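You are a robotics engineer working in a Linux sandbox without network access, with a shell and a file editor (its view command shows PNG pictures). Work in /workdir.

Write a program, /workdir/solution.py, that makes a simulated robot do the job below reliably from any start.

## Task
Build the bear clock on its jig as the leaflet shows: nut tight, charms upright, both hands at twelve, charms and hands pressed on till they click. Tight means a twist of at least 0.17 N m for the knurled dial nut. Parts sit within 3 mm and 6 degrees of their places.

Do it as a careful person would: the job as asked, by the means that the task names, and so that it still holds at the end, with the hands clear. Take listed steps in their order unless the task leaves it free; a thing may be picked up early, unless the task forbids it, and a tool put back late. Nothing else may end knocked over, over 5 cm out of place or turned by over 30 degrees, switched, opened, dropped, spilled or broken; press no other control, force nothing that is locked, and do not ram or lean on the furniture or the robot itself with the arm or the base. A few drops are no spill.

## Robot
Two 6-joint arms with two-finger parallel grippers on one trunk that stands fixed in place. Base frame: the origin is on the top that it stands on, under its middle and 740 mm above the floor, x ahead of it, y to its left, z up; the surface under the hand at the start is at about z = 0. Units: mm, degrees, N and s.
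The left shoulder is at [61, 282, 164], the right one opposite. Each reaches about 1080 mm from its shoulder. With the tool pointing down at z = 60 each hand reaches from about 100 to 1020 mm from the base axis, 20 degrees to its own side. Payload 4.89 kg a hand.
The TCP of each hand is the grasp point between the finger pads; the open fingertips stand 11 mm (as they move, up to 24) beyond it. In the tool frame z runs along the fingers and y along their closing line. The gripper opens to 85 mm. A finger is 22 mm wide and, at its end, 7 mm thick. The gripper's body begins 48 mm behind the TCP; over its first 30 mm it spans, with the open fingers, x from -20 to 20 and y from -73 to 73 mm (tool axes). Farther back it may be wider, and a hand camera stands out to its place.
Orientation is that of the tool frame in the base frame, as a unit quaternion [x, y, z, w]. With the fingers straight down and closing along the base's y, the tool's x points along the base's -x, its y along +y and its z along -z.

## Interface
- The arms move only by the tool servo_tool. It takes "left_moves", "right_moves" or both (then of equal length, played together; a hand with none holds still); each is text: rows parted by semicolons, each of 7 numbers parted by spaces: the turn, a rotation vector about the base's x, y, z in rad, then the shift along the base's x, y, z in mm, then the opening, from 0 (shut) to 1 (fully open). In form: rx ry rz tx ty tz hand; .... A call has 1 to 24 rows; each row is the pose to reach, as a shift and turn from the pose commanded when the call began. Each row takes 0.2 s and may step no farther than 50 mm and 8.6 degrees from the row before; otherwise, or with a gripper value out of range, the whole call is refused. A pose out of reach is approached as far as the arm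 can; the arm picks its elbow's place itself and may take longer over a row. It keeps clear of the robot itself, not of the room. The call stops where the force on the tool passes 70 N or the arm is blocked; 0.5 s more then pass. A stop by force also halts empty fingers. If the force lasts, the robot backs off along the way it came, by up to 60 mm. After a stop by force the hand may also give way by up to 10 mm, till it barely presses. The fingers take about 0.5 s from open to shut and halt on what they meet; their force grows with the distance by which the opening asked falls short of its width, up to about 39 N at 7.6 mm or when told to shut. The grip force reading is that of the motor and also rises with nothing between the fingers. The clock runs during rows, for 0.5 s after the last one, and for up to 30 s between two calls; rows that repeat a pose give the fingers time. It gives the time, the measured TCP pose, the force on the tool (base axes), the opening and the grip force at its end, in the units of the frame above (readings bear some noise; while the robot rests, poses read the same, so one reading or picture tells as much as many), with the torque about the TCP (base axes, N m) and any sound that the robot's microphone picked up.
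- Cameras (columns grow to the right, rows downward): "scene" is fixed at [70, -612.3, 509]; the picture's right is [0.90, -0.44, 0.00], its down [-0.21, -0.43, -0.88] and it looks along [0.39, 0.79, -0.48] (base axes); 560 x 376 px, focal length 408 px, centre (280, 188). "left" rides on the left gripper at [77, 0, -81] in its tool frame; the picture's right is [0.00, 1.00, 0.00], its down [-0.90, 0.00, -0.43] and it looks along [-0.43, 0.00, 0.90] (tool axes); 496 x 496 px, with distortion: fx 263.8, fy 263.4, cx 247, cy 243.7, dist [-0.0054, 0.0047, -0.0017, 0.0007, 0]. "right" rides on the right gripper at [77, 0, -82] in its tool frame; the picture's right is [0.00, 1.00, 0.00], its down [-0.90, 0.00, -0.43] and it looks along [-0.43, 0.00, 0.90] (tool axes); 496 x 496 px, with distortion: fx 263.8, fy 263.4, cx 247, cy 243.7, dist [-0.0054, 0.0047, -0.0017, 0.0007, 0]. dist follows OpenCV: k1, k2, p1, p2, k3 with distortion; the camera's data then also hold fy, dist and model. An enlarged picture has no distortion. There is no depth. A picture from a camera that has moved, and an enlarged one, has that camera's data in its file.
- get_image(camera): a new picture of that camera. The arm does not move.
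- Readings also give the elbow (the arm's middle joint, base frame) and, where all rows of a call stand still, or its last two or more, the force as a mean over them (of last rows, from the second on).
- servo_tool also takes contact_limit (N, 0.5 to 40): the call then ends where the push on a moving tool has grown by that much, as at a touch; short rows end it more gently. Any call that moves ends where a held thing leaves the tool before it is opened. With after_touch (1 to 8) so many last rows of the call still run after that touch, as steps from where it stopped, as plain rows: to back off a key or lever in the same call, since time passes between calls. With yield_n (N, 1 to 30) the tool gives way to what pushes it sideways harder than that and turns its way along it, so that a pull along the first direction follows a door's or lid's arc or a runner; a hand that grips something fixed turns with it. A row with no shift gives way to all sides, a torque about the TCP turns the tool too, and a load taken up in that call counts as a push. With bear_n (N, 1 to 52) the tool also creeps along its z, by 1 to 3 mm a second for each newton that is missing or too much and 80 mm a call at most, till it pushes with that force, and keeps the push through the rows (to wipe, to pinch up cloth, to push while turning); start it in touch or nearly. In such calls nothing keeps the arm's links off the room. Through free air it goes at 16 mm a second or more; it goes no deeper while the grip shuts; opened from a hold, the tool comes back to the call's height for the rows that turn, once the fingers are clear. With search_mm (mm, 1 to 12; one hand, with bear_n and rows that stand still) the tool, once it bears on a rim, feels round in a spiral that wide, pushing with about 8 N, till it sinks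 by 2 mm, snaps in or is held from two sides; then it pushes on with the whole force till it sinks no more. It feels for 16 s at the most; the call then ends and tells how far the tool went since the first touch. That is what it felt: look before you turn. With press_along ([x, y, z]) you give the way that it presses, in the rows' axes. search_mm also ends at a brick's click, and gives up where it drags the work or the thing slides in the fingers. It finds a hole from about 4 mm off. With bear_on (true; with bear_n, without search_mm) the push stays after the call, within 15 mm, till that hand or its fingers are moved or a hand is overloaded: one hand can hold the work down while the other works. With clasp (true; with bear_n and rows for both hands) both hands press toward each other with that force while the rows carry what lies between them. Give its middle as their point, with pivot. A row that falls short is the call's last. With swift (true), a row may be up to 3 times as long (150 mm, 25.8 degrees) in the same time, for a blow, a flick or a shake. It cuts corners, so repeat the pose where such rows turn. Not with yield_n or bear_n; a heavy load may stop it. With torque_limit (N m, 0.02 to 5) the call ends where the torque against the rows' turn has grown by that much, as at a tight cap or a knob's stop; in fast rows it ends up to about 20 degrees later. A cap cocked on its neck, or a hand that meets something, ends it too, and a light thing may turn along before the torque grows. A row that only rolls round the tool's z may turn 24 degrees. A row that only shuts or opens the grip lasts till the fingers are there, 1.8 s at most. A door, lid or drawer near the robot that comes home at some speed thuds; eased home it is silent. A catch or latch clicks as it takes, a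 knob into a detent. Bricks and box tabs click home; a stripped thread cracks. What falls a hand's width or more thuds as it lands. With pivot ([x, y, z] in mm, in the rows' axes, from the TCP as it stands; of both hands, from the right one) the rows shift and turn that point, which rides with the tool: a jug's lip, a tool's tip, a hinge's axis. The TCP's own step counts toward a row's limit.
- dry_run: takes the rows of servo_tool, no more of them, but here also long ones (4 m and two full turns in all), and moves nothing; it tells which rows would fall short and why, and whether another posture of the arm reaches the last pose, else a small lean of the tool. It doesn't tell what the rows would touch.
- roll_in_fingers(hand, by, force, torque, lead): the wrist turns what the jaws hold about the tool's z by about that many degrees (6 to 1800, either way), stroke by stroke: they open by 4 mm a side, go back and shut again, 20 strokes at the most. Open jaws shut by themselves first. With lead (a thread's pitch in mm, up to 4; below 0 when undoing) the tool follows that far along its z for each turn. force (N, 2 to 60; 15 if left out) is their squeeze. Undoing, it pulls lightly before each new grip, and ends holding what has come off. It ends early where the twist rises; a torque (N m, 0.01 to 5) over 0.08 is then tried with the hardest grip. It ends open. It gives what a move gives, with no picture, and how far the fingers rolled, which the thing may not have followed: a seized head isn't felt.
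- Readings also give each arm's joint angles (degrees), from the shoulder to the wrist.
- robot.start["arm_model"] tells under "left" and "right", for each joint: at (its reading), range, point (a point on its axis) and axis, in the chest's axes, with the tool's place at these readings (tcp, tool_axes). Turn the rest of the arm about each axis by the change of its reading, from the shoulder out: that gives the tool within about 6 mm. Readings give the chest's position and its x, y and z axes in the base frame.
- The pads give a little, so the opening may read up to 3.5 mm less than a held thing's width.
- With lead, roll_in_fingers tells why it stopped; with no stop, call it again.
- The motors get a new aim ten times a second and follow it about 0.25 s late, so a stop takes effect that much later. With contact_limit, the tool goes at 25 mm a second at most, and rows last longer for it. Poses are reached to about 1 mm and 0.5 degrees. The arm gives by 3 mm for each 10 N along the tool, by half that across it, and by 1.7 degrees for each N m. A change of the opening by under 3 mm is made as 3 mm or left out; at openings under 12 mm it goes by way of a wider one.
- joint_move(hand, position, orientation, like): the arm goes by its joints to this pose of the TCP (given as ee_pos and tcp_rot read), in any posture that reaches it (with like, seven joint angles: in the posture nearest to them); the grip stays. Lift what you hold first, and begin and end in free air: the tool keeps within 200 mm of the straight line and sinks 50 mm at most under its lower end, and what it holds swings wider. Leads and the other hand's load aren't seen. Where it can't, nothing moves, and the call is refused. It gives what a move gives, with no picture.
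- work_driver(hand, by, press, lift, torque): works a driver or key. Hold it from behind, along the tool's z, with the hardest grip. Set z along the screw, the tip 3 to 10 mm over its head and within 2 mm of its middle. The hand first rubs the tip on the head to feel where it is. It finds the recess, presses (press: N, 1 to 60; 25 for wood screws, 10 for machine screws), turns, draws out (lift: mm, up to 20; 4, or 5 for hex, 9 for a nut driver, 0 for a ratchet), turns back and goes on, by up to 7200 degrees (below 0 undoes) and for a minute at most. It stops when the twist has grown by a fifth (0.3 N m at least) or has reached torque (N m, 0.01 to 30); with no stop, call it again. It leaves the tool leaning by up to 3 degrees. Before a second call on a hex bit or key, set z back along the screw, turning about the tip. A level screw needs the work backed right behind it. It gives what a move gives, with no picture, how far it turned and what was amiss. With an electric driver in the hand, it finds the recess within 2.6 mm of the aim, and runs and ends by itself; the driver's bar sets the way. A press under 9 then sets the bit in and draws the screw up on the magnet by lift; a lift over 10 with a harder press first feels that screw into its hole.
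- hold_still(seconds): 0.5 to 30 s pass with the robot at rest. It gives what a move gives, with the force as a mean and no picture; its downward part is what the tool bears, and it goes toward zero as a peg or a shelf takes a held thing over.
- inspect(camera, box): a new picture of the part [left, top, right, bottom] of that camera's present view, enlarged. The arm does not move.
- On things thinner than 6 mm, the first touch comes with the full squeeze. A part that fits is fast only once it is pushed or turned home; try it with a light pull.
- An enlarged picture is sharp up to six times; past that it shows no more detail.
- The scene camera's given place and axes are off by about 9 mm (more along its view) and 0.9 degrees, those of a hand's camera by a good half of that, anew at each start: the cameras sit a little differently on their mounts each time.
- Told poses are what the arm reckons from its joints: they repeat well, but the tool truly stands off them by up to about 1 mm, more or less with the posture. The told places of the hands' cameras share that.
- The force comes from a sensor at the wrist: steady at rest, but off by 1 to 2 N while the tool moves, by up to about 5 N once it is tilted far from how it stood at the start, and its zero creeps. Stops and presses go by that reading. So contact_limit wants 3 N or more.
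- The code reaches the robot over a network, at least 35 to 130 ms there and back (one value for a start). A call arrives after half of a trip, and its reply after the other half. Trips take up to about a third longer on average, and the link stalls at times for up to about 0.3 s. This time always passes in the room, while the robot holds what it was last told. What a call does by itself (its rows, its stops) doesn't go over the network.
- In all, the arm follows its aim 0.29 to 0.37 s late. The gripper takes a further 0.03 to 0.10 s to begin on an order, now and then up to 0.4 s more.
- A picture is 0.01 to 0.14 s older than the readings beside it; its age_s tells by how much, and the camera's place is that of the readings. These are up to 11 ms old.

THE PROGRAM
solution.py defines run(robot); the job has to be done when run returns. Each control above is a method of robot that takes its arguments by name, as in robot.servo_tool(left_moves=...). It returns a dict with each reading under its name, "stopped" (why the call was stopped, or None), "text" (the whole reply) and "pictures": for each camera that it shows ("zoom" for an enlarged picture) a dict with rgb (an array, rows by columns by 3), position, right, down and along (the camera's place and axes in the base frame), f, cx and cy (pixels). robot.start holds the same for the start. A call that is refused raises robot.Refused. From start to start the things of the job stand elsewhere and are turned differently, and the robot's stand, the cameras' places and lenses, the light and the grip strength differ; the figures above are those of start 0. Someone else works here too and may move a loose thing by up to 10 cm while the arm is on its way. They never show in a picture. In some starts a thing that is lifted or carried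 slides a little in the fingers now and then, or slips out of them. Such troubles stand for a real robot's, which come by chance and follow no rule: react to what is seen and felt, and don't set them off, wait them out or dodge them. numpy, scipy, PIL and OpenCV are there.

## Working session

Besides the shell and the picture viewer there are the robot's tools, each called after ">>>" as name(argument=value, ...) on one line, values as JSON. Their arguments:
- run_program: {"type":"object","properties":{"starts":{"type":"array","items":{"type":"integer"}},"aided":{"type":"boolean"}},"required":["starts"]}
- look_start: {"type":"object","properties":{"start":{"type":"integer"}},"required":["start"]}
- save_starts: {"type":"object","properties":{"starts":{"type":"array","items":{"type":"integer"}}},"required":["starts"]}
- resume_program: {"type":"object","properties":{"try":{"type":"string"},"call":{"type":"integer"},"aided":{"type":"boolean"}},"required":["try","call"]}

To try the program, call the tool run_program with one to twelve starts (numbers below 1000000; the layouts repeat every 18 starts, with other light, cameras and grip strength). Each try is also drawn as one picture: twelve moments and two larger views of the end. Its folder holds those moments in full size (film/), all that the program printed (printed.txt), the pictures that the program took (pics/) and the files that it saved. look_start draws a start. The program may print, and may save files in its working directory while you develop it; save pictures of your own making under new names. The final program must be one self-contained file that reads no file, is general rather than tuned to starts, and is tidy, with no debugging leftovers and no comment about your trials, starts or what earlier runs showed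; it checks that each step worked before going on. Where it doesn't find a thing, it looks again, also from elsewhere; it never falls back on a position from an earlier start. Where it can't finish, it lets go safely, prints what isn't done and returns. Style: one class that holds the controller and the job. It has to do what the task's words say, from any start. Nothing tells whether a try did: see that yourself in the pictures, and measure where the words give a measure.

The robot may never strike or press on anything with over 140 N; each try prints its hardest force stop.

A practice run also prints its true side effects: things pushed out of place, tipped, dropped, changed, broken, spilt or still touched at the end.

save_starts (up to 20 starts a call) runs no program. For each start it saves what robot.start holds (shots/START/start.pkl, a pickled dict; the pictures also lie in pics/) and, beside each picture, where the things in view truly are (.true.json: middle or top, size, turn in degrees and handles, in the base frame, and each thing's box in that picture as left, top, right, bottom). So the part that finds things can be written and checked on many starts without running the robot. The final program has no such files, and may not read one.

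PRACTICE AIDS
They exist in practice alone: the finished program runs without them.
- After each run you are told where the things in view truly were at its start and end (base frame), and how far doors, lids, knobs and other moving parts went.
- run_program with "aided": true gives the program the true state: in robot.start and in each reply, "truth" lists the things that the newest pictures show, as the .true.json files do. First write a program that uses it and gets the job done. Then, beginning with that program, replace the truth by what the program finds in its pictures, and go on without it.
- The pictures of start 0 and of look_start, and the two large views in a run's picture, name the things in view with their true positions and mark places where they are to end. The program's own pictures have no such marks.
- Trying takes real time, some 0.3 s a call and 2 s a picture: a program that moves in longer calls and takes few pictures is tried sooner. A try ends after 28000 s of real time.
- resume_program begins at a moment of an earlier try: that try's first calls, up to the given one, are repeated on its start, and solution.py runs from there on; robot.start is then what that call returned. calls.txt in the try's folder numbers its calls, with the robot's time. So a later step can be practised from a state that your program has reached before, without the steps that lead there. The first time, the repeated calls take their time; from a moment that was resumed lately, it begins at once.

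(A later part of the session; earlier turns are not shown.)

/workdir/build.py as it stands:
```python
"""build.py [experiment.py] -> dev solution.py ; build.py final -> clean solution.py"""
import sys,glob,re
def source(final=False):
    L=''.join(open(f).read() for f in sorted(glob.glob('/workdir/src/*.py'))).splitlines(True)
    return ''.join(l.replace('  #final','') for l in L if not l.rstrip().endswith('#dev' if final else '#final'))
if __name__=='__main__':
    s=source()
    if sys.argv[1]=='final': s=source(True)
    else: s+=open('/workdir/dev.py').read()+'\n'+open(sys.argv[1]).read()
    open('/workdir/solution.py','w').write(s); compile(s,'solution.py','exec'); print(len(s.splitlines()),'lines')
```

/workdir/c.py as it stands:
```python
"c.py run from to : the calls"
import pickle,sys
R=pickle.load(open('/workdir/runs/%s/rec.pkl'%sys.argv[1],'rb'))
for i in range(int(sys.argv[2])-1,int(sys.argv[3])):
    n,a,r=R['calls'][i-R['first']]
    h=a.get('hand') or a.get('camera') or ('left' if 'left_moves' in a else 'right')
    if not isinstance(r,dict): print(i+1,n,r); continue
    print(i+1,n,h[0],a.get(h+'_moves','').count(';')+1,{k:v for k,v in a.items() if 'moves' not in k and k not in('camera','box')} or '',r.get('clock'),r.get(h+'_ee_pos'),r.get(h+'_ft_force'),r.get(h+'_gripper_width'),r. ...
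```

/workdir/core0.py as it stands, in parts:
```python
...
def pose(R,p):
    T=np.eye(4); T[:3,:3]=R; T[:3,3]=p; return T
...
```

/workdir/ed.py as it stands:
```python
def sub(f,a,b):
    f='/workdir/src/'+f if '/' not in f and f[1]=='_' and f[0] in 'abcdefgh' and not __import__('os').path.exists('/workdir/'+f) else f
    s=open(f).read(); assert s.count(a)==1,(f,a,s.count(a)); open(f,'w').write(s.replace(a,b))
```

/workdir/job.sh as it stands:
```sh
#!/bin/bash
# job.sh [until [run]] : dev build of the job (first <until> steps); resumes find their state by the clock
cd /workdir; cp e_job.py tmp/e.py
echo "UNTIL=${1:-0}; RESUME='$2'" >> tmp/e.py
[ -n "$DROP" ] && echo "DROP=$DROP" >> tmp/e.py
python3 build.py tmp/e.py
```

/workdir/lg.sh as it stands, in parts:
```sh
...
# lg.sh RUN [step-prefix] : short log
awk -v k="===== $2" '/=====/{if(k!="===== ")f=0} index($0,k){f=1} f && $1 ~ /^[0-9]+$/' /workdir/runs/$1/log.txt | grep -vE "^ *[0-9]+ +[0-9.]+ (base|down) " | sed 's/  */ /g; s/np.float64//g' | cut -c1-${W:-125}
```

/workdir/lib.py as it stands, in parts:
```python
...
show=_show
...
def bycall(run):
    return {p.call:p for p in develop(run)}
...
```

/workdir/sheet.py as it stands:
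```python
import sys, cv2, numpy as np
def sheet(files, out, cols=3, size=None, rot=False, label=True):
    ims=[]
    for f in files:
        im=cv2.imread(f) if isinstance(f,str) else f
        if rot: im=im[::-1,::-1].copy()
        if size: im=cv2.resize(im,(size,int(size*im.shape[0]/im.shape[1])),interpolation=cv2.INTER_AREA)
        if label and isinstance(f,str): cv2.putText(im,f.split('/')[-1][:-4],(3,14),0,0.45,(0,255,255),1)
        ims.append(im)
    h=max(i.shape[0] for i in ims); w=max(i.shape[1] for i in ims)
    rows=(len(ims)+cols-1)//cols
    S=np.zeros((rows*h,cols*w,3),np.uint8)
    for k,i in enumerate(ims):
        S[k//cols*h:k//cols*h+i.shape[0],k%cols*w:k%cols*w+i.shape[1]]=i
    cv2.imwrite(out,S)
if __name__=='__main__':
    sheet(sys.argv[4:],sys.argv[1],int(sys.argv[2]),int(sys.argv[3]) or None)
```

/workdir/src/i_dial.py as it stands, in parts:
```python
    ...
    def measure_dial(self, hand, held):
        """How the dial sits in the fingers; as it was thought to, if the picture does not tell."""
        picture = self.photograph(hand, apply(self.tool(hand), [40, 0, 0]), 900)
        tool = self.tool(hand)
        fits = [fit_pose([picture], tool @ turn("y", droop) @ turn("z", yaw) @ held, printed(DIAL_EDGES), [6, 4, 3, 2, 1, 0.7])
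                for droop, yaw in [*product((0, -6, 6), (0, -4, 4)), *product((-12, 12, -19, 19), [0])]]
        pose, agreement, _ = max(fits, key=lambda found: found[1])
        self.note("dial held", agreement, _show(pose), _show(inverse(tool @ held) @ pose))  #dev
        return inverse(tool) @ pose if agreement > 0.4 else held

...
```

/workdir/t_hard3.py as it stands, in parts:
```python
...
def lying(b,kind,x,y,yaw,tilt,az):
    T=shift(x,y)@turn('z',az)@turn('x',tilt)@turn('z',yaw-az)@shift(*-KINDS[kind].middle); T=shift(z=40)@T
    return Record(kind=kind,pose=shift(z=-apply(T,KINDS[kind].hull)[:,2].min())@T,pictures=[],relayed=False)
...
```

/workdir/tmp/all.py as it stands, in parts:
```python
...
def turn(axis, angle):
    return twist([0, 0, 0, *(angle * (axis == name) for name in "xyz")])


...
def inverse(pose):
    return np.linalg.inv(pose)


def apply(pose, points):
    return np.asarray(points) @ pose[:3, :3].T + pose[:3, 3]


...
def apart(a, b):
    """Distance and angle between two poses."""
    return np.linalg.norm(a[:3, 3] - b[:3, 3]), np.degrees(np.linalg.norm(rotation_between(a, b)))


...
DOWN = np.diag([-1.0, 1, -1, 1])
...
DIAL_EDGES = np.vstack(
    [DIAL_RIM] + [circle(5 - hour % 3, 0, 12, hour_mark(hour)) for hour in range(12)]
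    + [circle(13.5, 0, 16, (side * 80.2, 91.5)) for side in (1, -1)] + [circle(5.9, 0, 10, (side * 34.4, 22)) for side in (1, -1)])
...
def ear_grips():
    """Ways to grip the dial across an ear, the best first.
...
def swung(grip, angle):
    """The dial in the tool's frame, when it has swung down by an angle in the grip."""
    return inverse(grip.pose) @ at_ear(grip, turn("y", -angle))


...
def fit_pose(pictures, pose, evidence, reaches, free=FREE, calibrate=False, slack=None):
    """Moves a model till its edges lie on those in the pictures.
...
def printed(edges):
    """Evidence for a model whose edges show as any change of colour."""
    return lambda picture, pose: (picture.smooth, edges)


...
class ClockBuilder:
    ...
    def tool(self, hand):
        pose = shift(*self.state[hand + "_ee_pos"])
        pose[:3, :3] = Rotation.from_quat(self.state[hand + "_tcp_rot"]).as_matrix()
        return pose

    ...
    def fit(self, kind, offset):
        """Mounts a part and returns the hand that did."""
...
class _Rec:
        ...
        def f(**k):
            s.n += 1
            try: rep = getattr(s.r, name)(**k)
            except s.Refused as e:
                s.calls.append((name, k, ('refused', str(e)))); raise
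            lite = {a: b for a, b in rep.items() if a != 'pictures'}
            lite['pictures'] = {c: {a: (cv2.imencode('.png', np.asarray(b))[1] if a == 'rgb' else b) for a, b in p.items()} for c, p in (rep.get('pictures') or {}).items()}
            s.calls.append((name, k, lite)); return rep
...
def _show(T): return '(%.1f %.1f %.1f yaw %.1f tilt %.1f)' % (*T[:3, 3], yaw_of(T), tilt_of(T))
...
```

```bash
cd /workdir && sed -n 165,241p src/b_models.py; cat lib.py | head -60; cat t_hard.py | head -50
```

```text
    "hour hand": part_model([(ring(7.97, 28), 0, 9), (HOUR_BLADE, 0.2, 2.7)], (38, 70), (250, 850), ACROSS_BLADE,
                            front=np.vstack([circle(3.05, 9, 20), circle(7.97, 9, 28)]), hub=True),
    "minute hand": part_model([(ring(7.96, 28), 0, 10.8), (MINUTE_BLADE, 0.2, 2.7)], (45, 92), (250, 950), ACROSS_BLADE,
                              front=circle(7.95, 10.8, 28), hub=True)}

# How far above its seat a part first meets what it goes on.
ENTRY = {"movement": 6.0, "nut": 22.5, "bear": 7.5, "heart": 7.5, "star": 7.5, "hour hand": 16.5, "minute hand": 8.0}
THREAD, NUT_TORQUE = 5.7, 0.25
NUT_FLIP = shift(z=9.8) @ turn("x", 180)
CHARMS, POINTERS = ("bear", "heart", "star"), ("hour hand", "minute hand")
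CLICKING = CHARMS + POINTERS

# A dial that swings in the grip: how steeply it hangs, and leans at last on the posts; the way of its ear up from lying.
HANGING, LEANING = 72, 28
RAISING = [apply(turn("y", -angle), [224, 0, 0]) - [224, 0, 0] for angle in range(4, HANGING + 1, 4)]


def ear_grips():
    """Ways to grip the dial across an ear, the best first.

    In a deep grip the rim rests on the edges of the fingers. A dial that lies flat allows only a
    shallow grip, in which it swings as on a hinge; drag is the share by which its far rim then
    follows the ear while that is raised.
    """
    return [Record(ear=ear, hinged=bite < 5, drag=drag, opening=70 if bite < 5 else 80,
                   pose=ear @ turn("y", pitch) @ shift(outward) @ turn("z", flip) @ DOWN @ shift(z=bite - fingertip(EAR_WIDTH)))
            for pitch, outward, bite in ((25, 2.1, 13.5), (12, 0.1, 13.0), (0, -1.4, 12.0), (0, 3.6, 4.3))
            for drag in ((0, 0.4) if bite < 5 else (0,)) for flip in (0, 180) for ear in EAR_POSES]


def at_ear(grip, change):
    """A change that is given in the frame of the gripped ear, as one of the dial."""
    return grip.ear @ change @ inverse(grip.ear)


def swung(grip, angle):
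    """The dial in the tool's frame, when it has swung down by an angle in the grip."""
    return inverse(grip.pose) @ at_ear(grip, turn("y", -angle))


def spheres_at(points, radius):
    return np.c_[points, np.full(len(points), radius)]


def laying_way(grip, seat, swing=HANGING):
    """Tool poses that bring the gripped dial to above its seat. One that hangs is leant with its back on the far posts."""
    steps = [shift(z=80)]
    if grip.hinged:
        steps = [shift(*apply(turn("y", -angle), [215.5 - angle / 3.65, 0, 4.5]) - [217.4, 0, 5.6]) for angle in np.linspace(swing, LEANING, 14)]
        steps = [shift(*apply(turn("y", -swing), [out, 0, 14])) @ steps[0] for out in (75, 0)] + steps
    return [seat @ at_ear(grip, step) @ grip.pose for step in steps]


def jig_solids(pose):
    walls = [solid(pose, 40, 40, 0, NEST_FLOOR - 0.5)] + [solid(pose @ shift(x, y), 11.5, 11.5, 0, 52) for x, y in rectangle(25, 25)]
    return [solid(pose, 112, 112, 0, BOARD_TOP)] + walls + [column(pose @ shift(x, y), 7.5, 0, POST_TOP) for x, y in POSTS]


def dial_solids(pose):
    return [column(pose, 108, -9, 0)] + [column(pose @ shift(x, y), 27, -9, 0) for x, y in EARS]


def leaflet_solids(pose):
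    """The leaning sheet and its stand, from the middle of the sheet's foot."""
    return [solid(pose @ turn("x", -27) @ shift(y=40), 215, 45, -20, 302), solid(pose @ shift(y=160), 215, 40, 0, 265)]


def walls(ahead, right, left):
    """Solids that fence the arms in."""
    return [solid(shift(ahead + 500), 500, 3000, 0, 2000), solid(shift(y=min(right, -800) - 500), 3000, 500, 0, 2000),
            solid(shift(y=max(left, 800) + 500), 3000, 500, 0, 2000)]


def unexplored(right, left):
    """Room left for what may stand on a stretch of the bench: low things in front, leaflets behind."""
    return [solid(shift(1000 + start, (right + left) / 2), 1000, (left - right) / 2, 0, top)
            for start, top in ((-200, 85), (300, 160), (560, 275))]
"offline access: from lib import * gives the program's names and loaders"
import sys,pickle,glob,json,time,os
sys.path.insert(0,'/workdir')
import build
exec(compile(build.source()+open('/workdir/dev.py').read(),'/workdir/tmp/all.py','exec'))
open('/workdir/tmp/all.py','w').write(build.source()+open('/workdir/dev.py').read())
from sheet import sheet
from scipy.optimize import least_squares
show=_show
def rec(run): return pickle.load(open(f'/workdir/runs/{run}/rec.pkl','rb'))
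def pics(run,R=None):
    R=R or rec(run); out=[]
    for p in R['pics']:
        p=Record(**p); p.rgb=cv2.imdecode(R['calls'][p.call-1-R['first']][2]['pictures']['zoom']['rgb'],1); out.append(p)
    return out
def bgr(p): return p.rgb[...,::-1].copy()
class Fake:
    class Refused(Exception): pass
    def __init__(s,start): s.start=start; s.n=0
def offline(start):
    b=ClockBuilder(Fake(start)); b.note=lambda *a:print(*a); return b
def truth(s):
    T={}
    for f in glob.glob(f'/workdir/shots/{s%18}/pics/*.true.json'):
        for t in json.load(open(f))['things']: T[(t['name'],tuple(t['centre']))]=t
    return list(T.values())
def develop(run,tints=None):
    R=rec(run); P=pics(run,R)
    tints={h:table_tint([R['start']['pictures'][h]['rgb']]+[p.rgb for p in P if p.hand==h][:8]) for h in SIDE}
    for p in P:
        if not hasattr(p,'joints'): p.joints={p.hand:joints_for(p.hand,p.tool)[0],OTHER[p.hand]:PARKED}
        p.colours=colours(p.rgb,getattr(p,'tint',tints[p.hand])); p.smooth=cv2.GaussianBlur(p.rgb.astype(np.float32),(0,0),0.8); p.robot=robot_mask(p); p.fields={}
    return P
def overlay(p,pts,im=None,col=(0,255,0)):
    im=bgr(p) if im is None else im
    for u in project(p,pts):
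        if abs(u).max()<3000: cv2.circle(im,(int(round(u[0])),int(round(u[1]))),1,col,-1)
    return im
def bycall(run):
    return {p.call:p for p in develop(run)}
def drawfit(p,kind,T,im=None,col=(0,255,0)):
    m=KINDS[kind]; return overlay(p,apply(T,np.vstack([contour_edges(p,s,T)[:,:3] for s in [m]+m.details]+[m.front[:,:3]])),im,col)
from lib import *
from collections import Counter
def restore(run,call):
    R=rec(run); b=offline(R['start']); st=pickle.load(open(f'runs/{run}/state_{call}.pkl','rb')); st.pop('where',0); vars(b).update(st)
    b.state=[c[2] for c in R['calls'][:call-R['first']] if 'left_ee_pos' in c[2]][-1]; b.room['mast']=MAST; b.bench=pickle.load(open(f'runs/{run}/bench.pkl','rb')); return b
def exam(run,b,kind,call):
    P=[p for p in develop(run) if p.call<=call][-2:]; views=[]
    for p in P:
        s=sorted(b.sightings(p,kind),key=lambda s:np.linalg.norm(s.place-p.target)); views+=[(p,s[0].outline)] if s else []
    pose,m=b.recognise(kind,P,views,P[-1].target); g=b.floating(kind,pose)
    return Record(kind=kind,pose=shift(z=-g*(g<2.5))@pose,pictures=P,relayed=False)
if __name__=='__main__':
  if not os.path.exists('tmp/hard.pkl'):
    C=[]
    for run,st,kind,call in (('024_start7',398,'bear',442),('024_start17',510,'heart',539),('024_start5',526,'star',532)):
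        b=restore(run,st); p=exam(run,b,kind,call); p.pictures=[]; C.append((run,st,p))
    pickle.dump(C,open('tmp/hard.pkl','wb'))
  for run,st,part in pickle.load(open('tmp/hard.pkl','rb')):
    b=restore(run,st); print(run,part.kind,show(part.pose),part.pose[:3,2].round(2)); m=KINDS[part.kind]
    for ign in (['clutter'],['clutter','dial','mounted']):
      bodies=b.obstacles(ign)
      for roll,off in ((0,0),(0,6),(15,0),(15,6),(30,0),(30,6)):
        res=Counter()
        for sr,so in {(roll,off),(-roll,off),(roll,-off),(-roll,-off)}:
          G=[g for g in m.grips if (part.pose@g.pose)[2,2]<-.3]
          for w in {round(g.width) for g in G}:
            H=[g for g in G if round(g.width)==w]; tip=shift(z=fingertip(w)-4)
            T=np.array([part.pose@g.pose@tip@turn('x',sr)@shift(so)@inverse(tip) for g in H])
            ok=np.minimum(*(b.gripper_gaps(T,w+e,bodies) for e in (0,PLAY)))>.9
            res['free']+=ok.sum()
            for h in SIDE:
              if ok.any():
                c=np.min([b.clearance(h,joints_for(h,T[ok]@shift(z=-d)),bodies,w+PLAY,NO_LOAD) for d in (0,40)],0)>.7
                res[h]+=c.sum()
                if c.any(): res[h+' lean']=min(res[h+' lean'] or 99,int(np.degrees(np.arccos(-T[ok][c][:,2,2].min())))+1)
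        print('  ',len(ign),roll,off,{k:int(v) for k,v in res.items()})
```

```bash
cd /workdir && for s in 21 26 39 44; do grep -n "dial held" runs/042_start$s/log.txt | head -2 | cut -c1-170; done; python3 c.py 042_start26 119 128
```

```text
29: 122  189.6 dial held 0.33 (586.8 471.4 221.6 yaw 146.8 tilt 67.3) (6.4 -1.3 13.2 yaw 2.9 tilt 6.0)
30: 128  216.2 dial held 0.95 (285.0 173.5 112.0 yaw -86.2 tilt 27.6) (4.3 -2.8 0.4 yaw 3.3 tilt 0.7)
30: 123  198.5 dial held 0.32 (201.3 549.9 230.8 yaw -87.9 tilt 64.7) (-5.5 -3.1 15.8 yaw -2.3 tilt 8.2)
31: 127  214.2 dial held 0.99 (281.8 347.8 111.0 yaw -93.0 tilt 27.5) (-4.8 -6.6 0.1 yaw -3.5 tilt 0.9)
26: 113  183.9 dial held 0.31 (587.3 471.7 224.0 yaw 146.5 tilt 67.4) (7.0 -0.4 14.0 yaw 2.3 tilt 6.1)
27: 119  210.7 dial held 0.92 (282.6 174.2 112.2 yaw -86.8 tilt 28.1) (4.2 -4.6 0.4 yaw 3.4 tilt 0.7)
30: 124  189.4 dial held 0.98 (194.7 541.4 233.5 yaw -87.1 tilt 60.3) (-6.6 -3.5 23.3 yaw -3.5 tilt 11.5)
31: 128  203.0 dial held 0.99 (278.5 347.3 111.0 yaw -93.3 tilt 27.8) (-5.0 -6.7 -1.2 yaw -4.0 tilt 0.5)
119 servo_tool l 2  190.8 [353.9, 704.5, 28.1] [0.8, 1.1, 2.1] 54.0  
120 servo_tool l 22  196.0 [244.2, 588.1, 300.2] [0.1, 0.6, -2.4] 53.5  
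121 servo_tool l 3  197.4 [244.3, 589.0, 349.3] [-0.3, 0.5, -2.6] 53.5  
122 hold_still r 1 {'seconds': 0.5} 198.5 [-73.2, -254.1, 637.9] [0.3, 0.9, 0.1] 62.0  
123 inspect l 1  None None None None  
124 servo_tool l 14  202.5 [281.8, 339.4, 340.6] [-0.3, 1.2, -2.0] 53.5  
125 servo_tool l 21 {'contact_limit': 10} 213.1 [369.2, 414.4, 178.1] [-0.3, -0.2, -0.6] 53.5  
126 hold_still r 1 {'seconds': 0.5} 214.2 [-73.2, -254.1, 637.8] [0.2, 1.1, 0.2] 62.0  
127 inspect l 1  None None None None  
128 servo_tool l 6  216.5 [388.9, 432.4, 176.7] [-0.3, 1.0, -1.3] 53.5  
```

```bash
cd /workdir && cat > t_hang.py <<'E'
from lib import *
C=[('042_start21',122),('042_start26',123),('042_start39',113),('042_start44',124)]
for run,call in C:
    p=bycall(run)[call]; tool=p.tool
    line=[l for l in open(f'runs/{run}/log.txt') if 'dial grip' in l][0]
    G=[g for g in ear_grips() if g.hinged and g.drag==0 and _show(g.pose@DOWN) in line][0]
    for H in (72,66,62):
      held=swung(G,H); t=time.time()
      fits=[fit_pose([p],tool@turn('y',d)@turn('z',y)@held,printed(DIAL_EDGES),[6,4,3,2,1,.7]) for d,y in [*product((0,-6,6),(0,-4,4)),*product((-12,12,-19,19),[0])]]
      best=max(fits,key=lambda f:f[1]); again=fit_pose([p],best[0],printed(DIAL_EDGES),[6,4,3,2,1,.7])
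      print(run,H,[round(f[1],1) for f in fits],'again %.2f'%again[1],round(apart(inverse(tool)@best[0],swung(G,0))[1],1),round(time.time()-t,1))
E
export OMP_NUM_THREADS=1; python3 t_hang.py 2>&1 | sed 's/np.float64//g; s/[()]//g'
```

```text
Traceback most recent call last:
  File "/workdir/t_hang.py", line 6, in <module>
    G=[g for g in ear_grips if g.hinged and g.drag==0 and _showg.pose@DOWN in line][0]
                                                            ^^^^^
NameError: name '_show' is not defined. Did you mean: 'show'?
```

```bash
cd /workdir && sed -i 's/_show(/show(/' t_hang.py; export OMP_NUM_THREADS=1; python3 t_hang.py 2>&1 | sed 's/np.float64//g; s/[()]//g'
```

```text
042_start21 72 [0.3, 0.3, 0.2, 0.2, 0.2, 0.2, 0.3, 0.3, 0.2, 0.1, 0.2, 0.1, 0.2] again 0.32 67.5 0.1
042_start21 66 [0.3, 0.5, 0.2, 0.3, 0.3, 0.1, 0.2, 0.3, 0.2, 0.2, 0.2, 0.1, 0.2] again 0.92 68.3 0.1
042_start21 62 [0.2, 0.3, 0.2, 0.9, 0.9, 0.2, 0.2, 0.2, 0.3, 0.2, 0.2, 0.1, 0.2] again 0.92 68.7 0.1
042_start26 72 [0.1, 0.1, 0.2, 0.1, 0.1, 0.1, 0.2, 0.1, 0.3, 0.1, 0.2, 0.1, 0.2] again 0.95 64.6 0.1
042_start26 66 [0.2, 0.1, 0.3, 0.1, 0.1, 0.1, 0.3, 0.1, 0.3, 0.1, 0.1, 0.1, 0.2] again 0.95 60.9 0.1
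042_start26 62 [0.9, 0.2, 0.9, 0.1, 0.1, 0.1, 0.2, 0.2, 0.2, 0.1, 0.1, 0.1, 0.2] again 0.95 61.6 0.1
042_start39 72 [0.2, 0.3, 0.1, 0.1, 0.1, 0.1, 0.2, 0.3, 0.2, 0.1, 0.2, 0.1, 0.2] again 0.33 67.7 0.1
042_start39 66 [0.2, 0.3, 0.1, 0.2, 0.3, 0.1, 0.2, 0.2, 0.2, 0.2, 0.2, 0.1, 0.2] again 0.34 67.4 0.1
042_start39 62 [0.2, 0.3, 0.2, 0.9, 0.9, 0.2, 0.2, 0.2, 0.2, 0.1, 0.2, 0.1, 0.2] again 0.90 68.8 0.1
042_start44 72 [0.1, 0.1, 0.2, 0.1, 0.1, 0.1, 0.2, 0.1, 0.3, 0.1, 1.0, 0.1, 0.2] again 0.97 60.6 0.1
042_start44 66 [0.2, 0.1, 0.3, 0.1, 0.1, 0.1, 1.0, 0.2, 1.0, 0.1, 0.2, 0.1, 0.2] again 0.97 60.6 0.2
042_start44 62 [0.8, 0.2, 1.0, 0.2, 0.1, 0.2, 0.2, 0.1, 0.3, 0.1, 0.2, 0.1, 0.2] again 0.97 60.6 0.2
```

```bash
cd /workdir && cat t_s3.py | head -30; export OMP_NUM_THREADS=1; python3 - <<'E'
from ed import sub
sub('/workdir/src/b_models.py','''# A dial that swings in the grip: how steeply it hangs, and leans at last on the posts; the way of its ear up from lying.
HANGING, LEANING = 72, 28
RAISING = [apply(turn("y", -angle), [224, 0, 0]) - [224, 0, 0] for angle in range(4, HANGING + 1, 4)]''','''# A dial that swings in the grip: how steeply it hangs, and leans at last on the posts; the way of its ear up from lying.
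HANGING, LEANING = 64, 28
RAISING = [apply(turn("y", -angle), [224, 0, 0]) - [224, 0, 0] for angle in range(4, HANGING + 9, 4)]''')
sub('/workdir/src/i_dial.py','''        fits = [fit_pose([picture], tool @ turn("y", droop) @ turn("z", yaw) @ held, printed(DIAL_EDGES), [6, 4, 3, 2, 1, 0.7])
                for droop, yaw in [*product((0, -6, 6), (0, -4, 4)), *product((-12, 12, -19, 19), [0])]]
        pose, agreement, _ = max(fits, key=lambda found: found[1])
''','''        fit = partial(fit_pose, [picture], edges=printed(DIAL_EDGES), reaches=[6, 4, 3, 2, 1, 0.7])
        fits = [fit(tool @ turn("y", droop) @ turn("z", yaw) @ held) for droop in range(-18, 19, 3) for yaw in (0, -4, 4)]
        pose, agreement, _ = fit(max(fits, key=lambda found: found[1])[0])
''')
E
grep -n "def fit_pose" -A32 src/c_vision.py
```

```text
from t_hard import *
for run in sorted(glob.glob('runs/03[01]_start*')):
    run=run[5:]; st=sorted(int(f.split('_')[-1][:-4]) for f in glob.glob(f'runs/{run}/state_*.pkl'))[1]
    b=restore(run,st); b.note=lambda *a:None; b.room.setdefault('mounted',[]); b.failed_grips=[]
    seat=planar(*b.jig[:2,3],DIAL_TOP,yaw_of(b.jig))
    t=time.time(); G=['%s%s%d/%d'%(h[0],'H' if g.hinged else 'D',g.ear[0,3]<0,round(yaw_of(inverse(seat)@s))) for _,(s,g,h) in zip(range(5),b.dial_grips(seat))]
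    print(run,int(run[9:])%18,show(b.dial),*G,round(time.time()-t,1))
164:def fit_pose(pictures, pose, evidence, reaches, free=FREE, calibrate=False, slack=None):
165-    """Moves a model till its edges lie on those in the pictures.
166-
167-    evidence(picture, pose) gives the field to search and the model's edges; reaches are the search
168-    widths (mm), round by round; free names the freedoms, in the model's frame, and slack how far
169-    they are expected to be off. With calibrate, the camera's error is fitted too. Of several
170-    pictures each may shift a little, as the arm does not quite stand where it reckons.
171-    Returns the pose, the share of the edge points that agree, and the camera's error.
172-    """
173-    change = np.zeros(12 + 2 * len(pictures))
174-    free = list(free) + list(range(6, 12)) * calibrate + list(range(12, len(change))) * (len(pictures) > 1)
175-    stiffness = np.r_[np.full(6, 1e3) if slack is None else slack, [10] * 3, [1] * 3, np.full(2 * len(pictures), 0.25)][free] ** -2.0
176-
177-    def camera_of(index):
178-        return pictures[index].camera @ twist(change[6:12]) @ shift(*change[12 + 2 * index:14 + 2 * index])
179-
180-    def misses(index, grain, points, pixels, normals):
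181-        """How far points miss their edges, and how that changes with each freedom."""
182-        picture, model, camera = pictures[index], pose @ twist(change[:6]), camera_of(index)
183-        seen = apply(inverse(camera) @ model, points)
184-        flat = seen[:, :2] / seen[:, 2:]
185-        pull = np.c_[normals, -(normals * flat).sum(1)] * picture.focal / seen[:, 2:]
186-        push = pull @ camera[:3, :3].T @ model[:3, :3]
187-        slopes = np.zeros((len(points), len(change)))
188-        slopes[:, :12] = np.c_[push, np.radians(np.cross(points, push)), -pull, -np.radians(np.cross(seen, pull))]
189-        slopes[:, 12 + 2 * index:14 + 2 * index] = -pull[:, :2]
190-        return np.c_[slopes[:, free], ((flat * picture.focal + picture.centre - pixels) * normals).sum(1)] / grain
191-
192-    agreement = 0.0
193-    for reach in reaches:
194-        now, matches, count = pose @ twist(change[:6]), [], 0
195-        for index, picture in enumerate(pictures):
196-            scale = picture.focal / np.linalg.norm(now[:3, 3] - picture.camera[:3, 3])
```

```bash
cd /workdir && export OMP_NUM_THREADS=1; python3 - <<'E'
from ed import sub
sub('/workdir/src/i_dial.py','''        fit = partial(fit_pose, [picture], edges=printed(DIAL_EDGES), reaches=[6, 4, 3, 2, 1, 0.7])
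        fits = [fit(tool @ turn("y", droop) @ turn("z", yaw) @ held) for droop in range(-18, 19, 3) for yaw in (0, -4, 4)]
        pose, agreement, _ = fit(max(fits, key=lambda found: found[1])[0])
''','''        fits = [fit_pose([picture], tool @ turn("y", droop) @ turn("z", yaw) @ held, printed(DIAL_EDGES), [6, 4, 3, 2, 1, 0.7])
                for droop in range(-18, 19, 2) for yaw in (0, -4, 4)]
        pose, agreement, _ = max(fits, key=lambda found: found[1])
''')
E
cat > t_hang.py <<'E'
from lib import *
C=[('042_start21',122),('042_start26',123),('042_start39',113),('042_start44',124)]
for run,call in C:
    p=bycall(run)[call]; tool=p.tool
    line=[l for l in open(f'runs/{run}/log.txt') if 'dial grip' in l][0]
    G=[g for g in ear_grips() if g.hinged and g.drag==0 and show(g.pose@DOWN) in line][0]
    for H in (64,):
      held=swung(G,H); t=time.time()
      fits=[fit_pose([p],tool@turn('y',d)@turn('z',y)@held,printed(DIAL_EDGES),[6,4,3,2,1,.7]) for d in range(-18,19,2) for y in (0,-4,4)]
      best=max(fits,key=lambda f:f[1])
      print(run,H,sum(f[1]>.7 for f in fits),'best %.2f'%best[1],round(apart(inverse(tool)@best[0],swung(G,0))[1],1),round(time.time()-t,1))
E
python3 t_hang.py 2>&1 | sed 's/np.float64//g; s/[()]//g'; python3 t_s3.py 2>&1 | awk '$2==3||$2==8' | cut -c1-150
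```

```text
042_start21 64 2 best 0.92 68.7 0.6
042_start26 64 4 best 0.95 61.6 0.6
042_start39 64 2 best 0.91 68.8 0.6
042_start44 64 4 best 0.98 60.6 0.6
030_start62 8 (275.1 613.2 51.9 yaw -83.7 tilt 19.9) lH1/0 lH0/-90 lH0/-90 lH0/-90 lH0/-90 0.7
031_start62 8 (275.1 613.3 51.9 yaw -83.7 tilt 19.9) lH1/0 lH0/-90 lH0/-90 lH0/-90 lH0/-90 0.8
031_start75 3 (498.6 447.5 9.7 yaw 141.0 tilt 0.2) lH0/0 lH1/0 lH0/0 lH1/0 lH0/0 0.4
```

```bash
cd /workdir && ./job.sh && df -h /workdir | tail -1 && du -sh runs
```

```text
2115 lines
/dev/vda        252G   11G   71G  13% /
8.5G	runs
```

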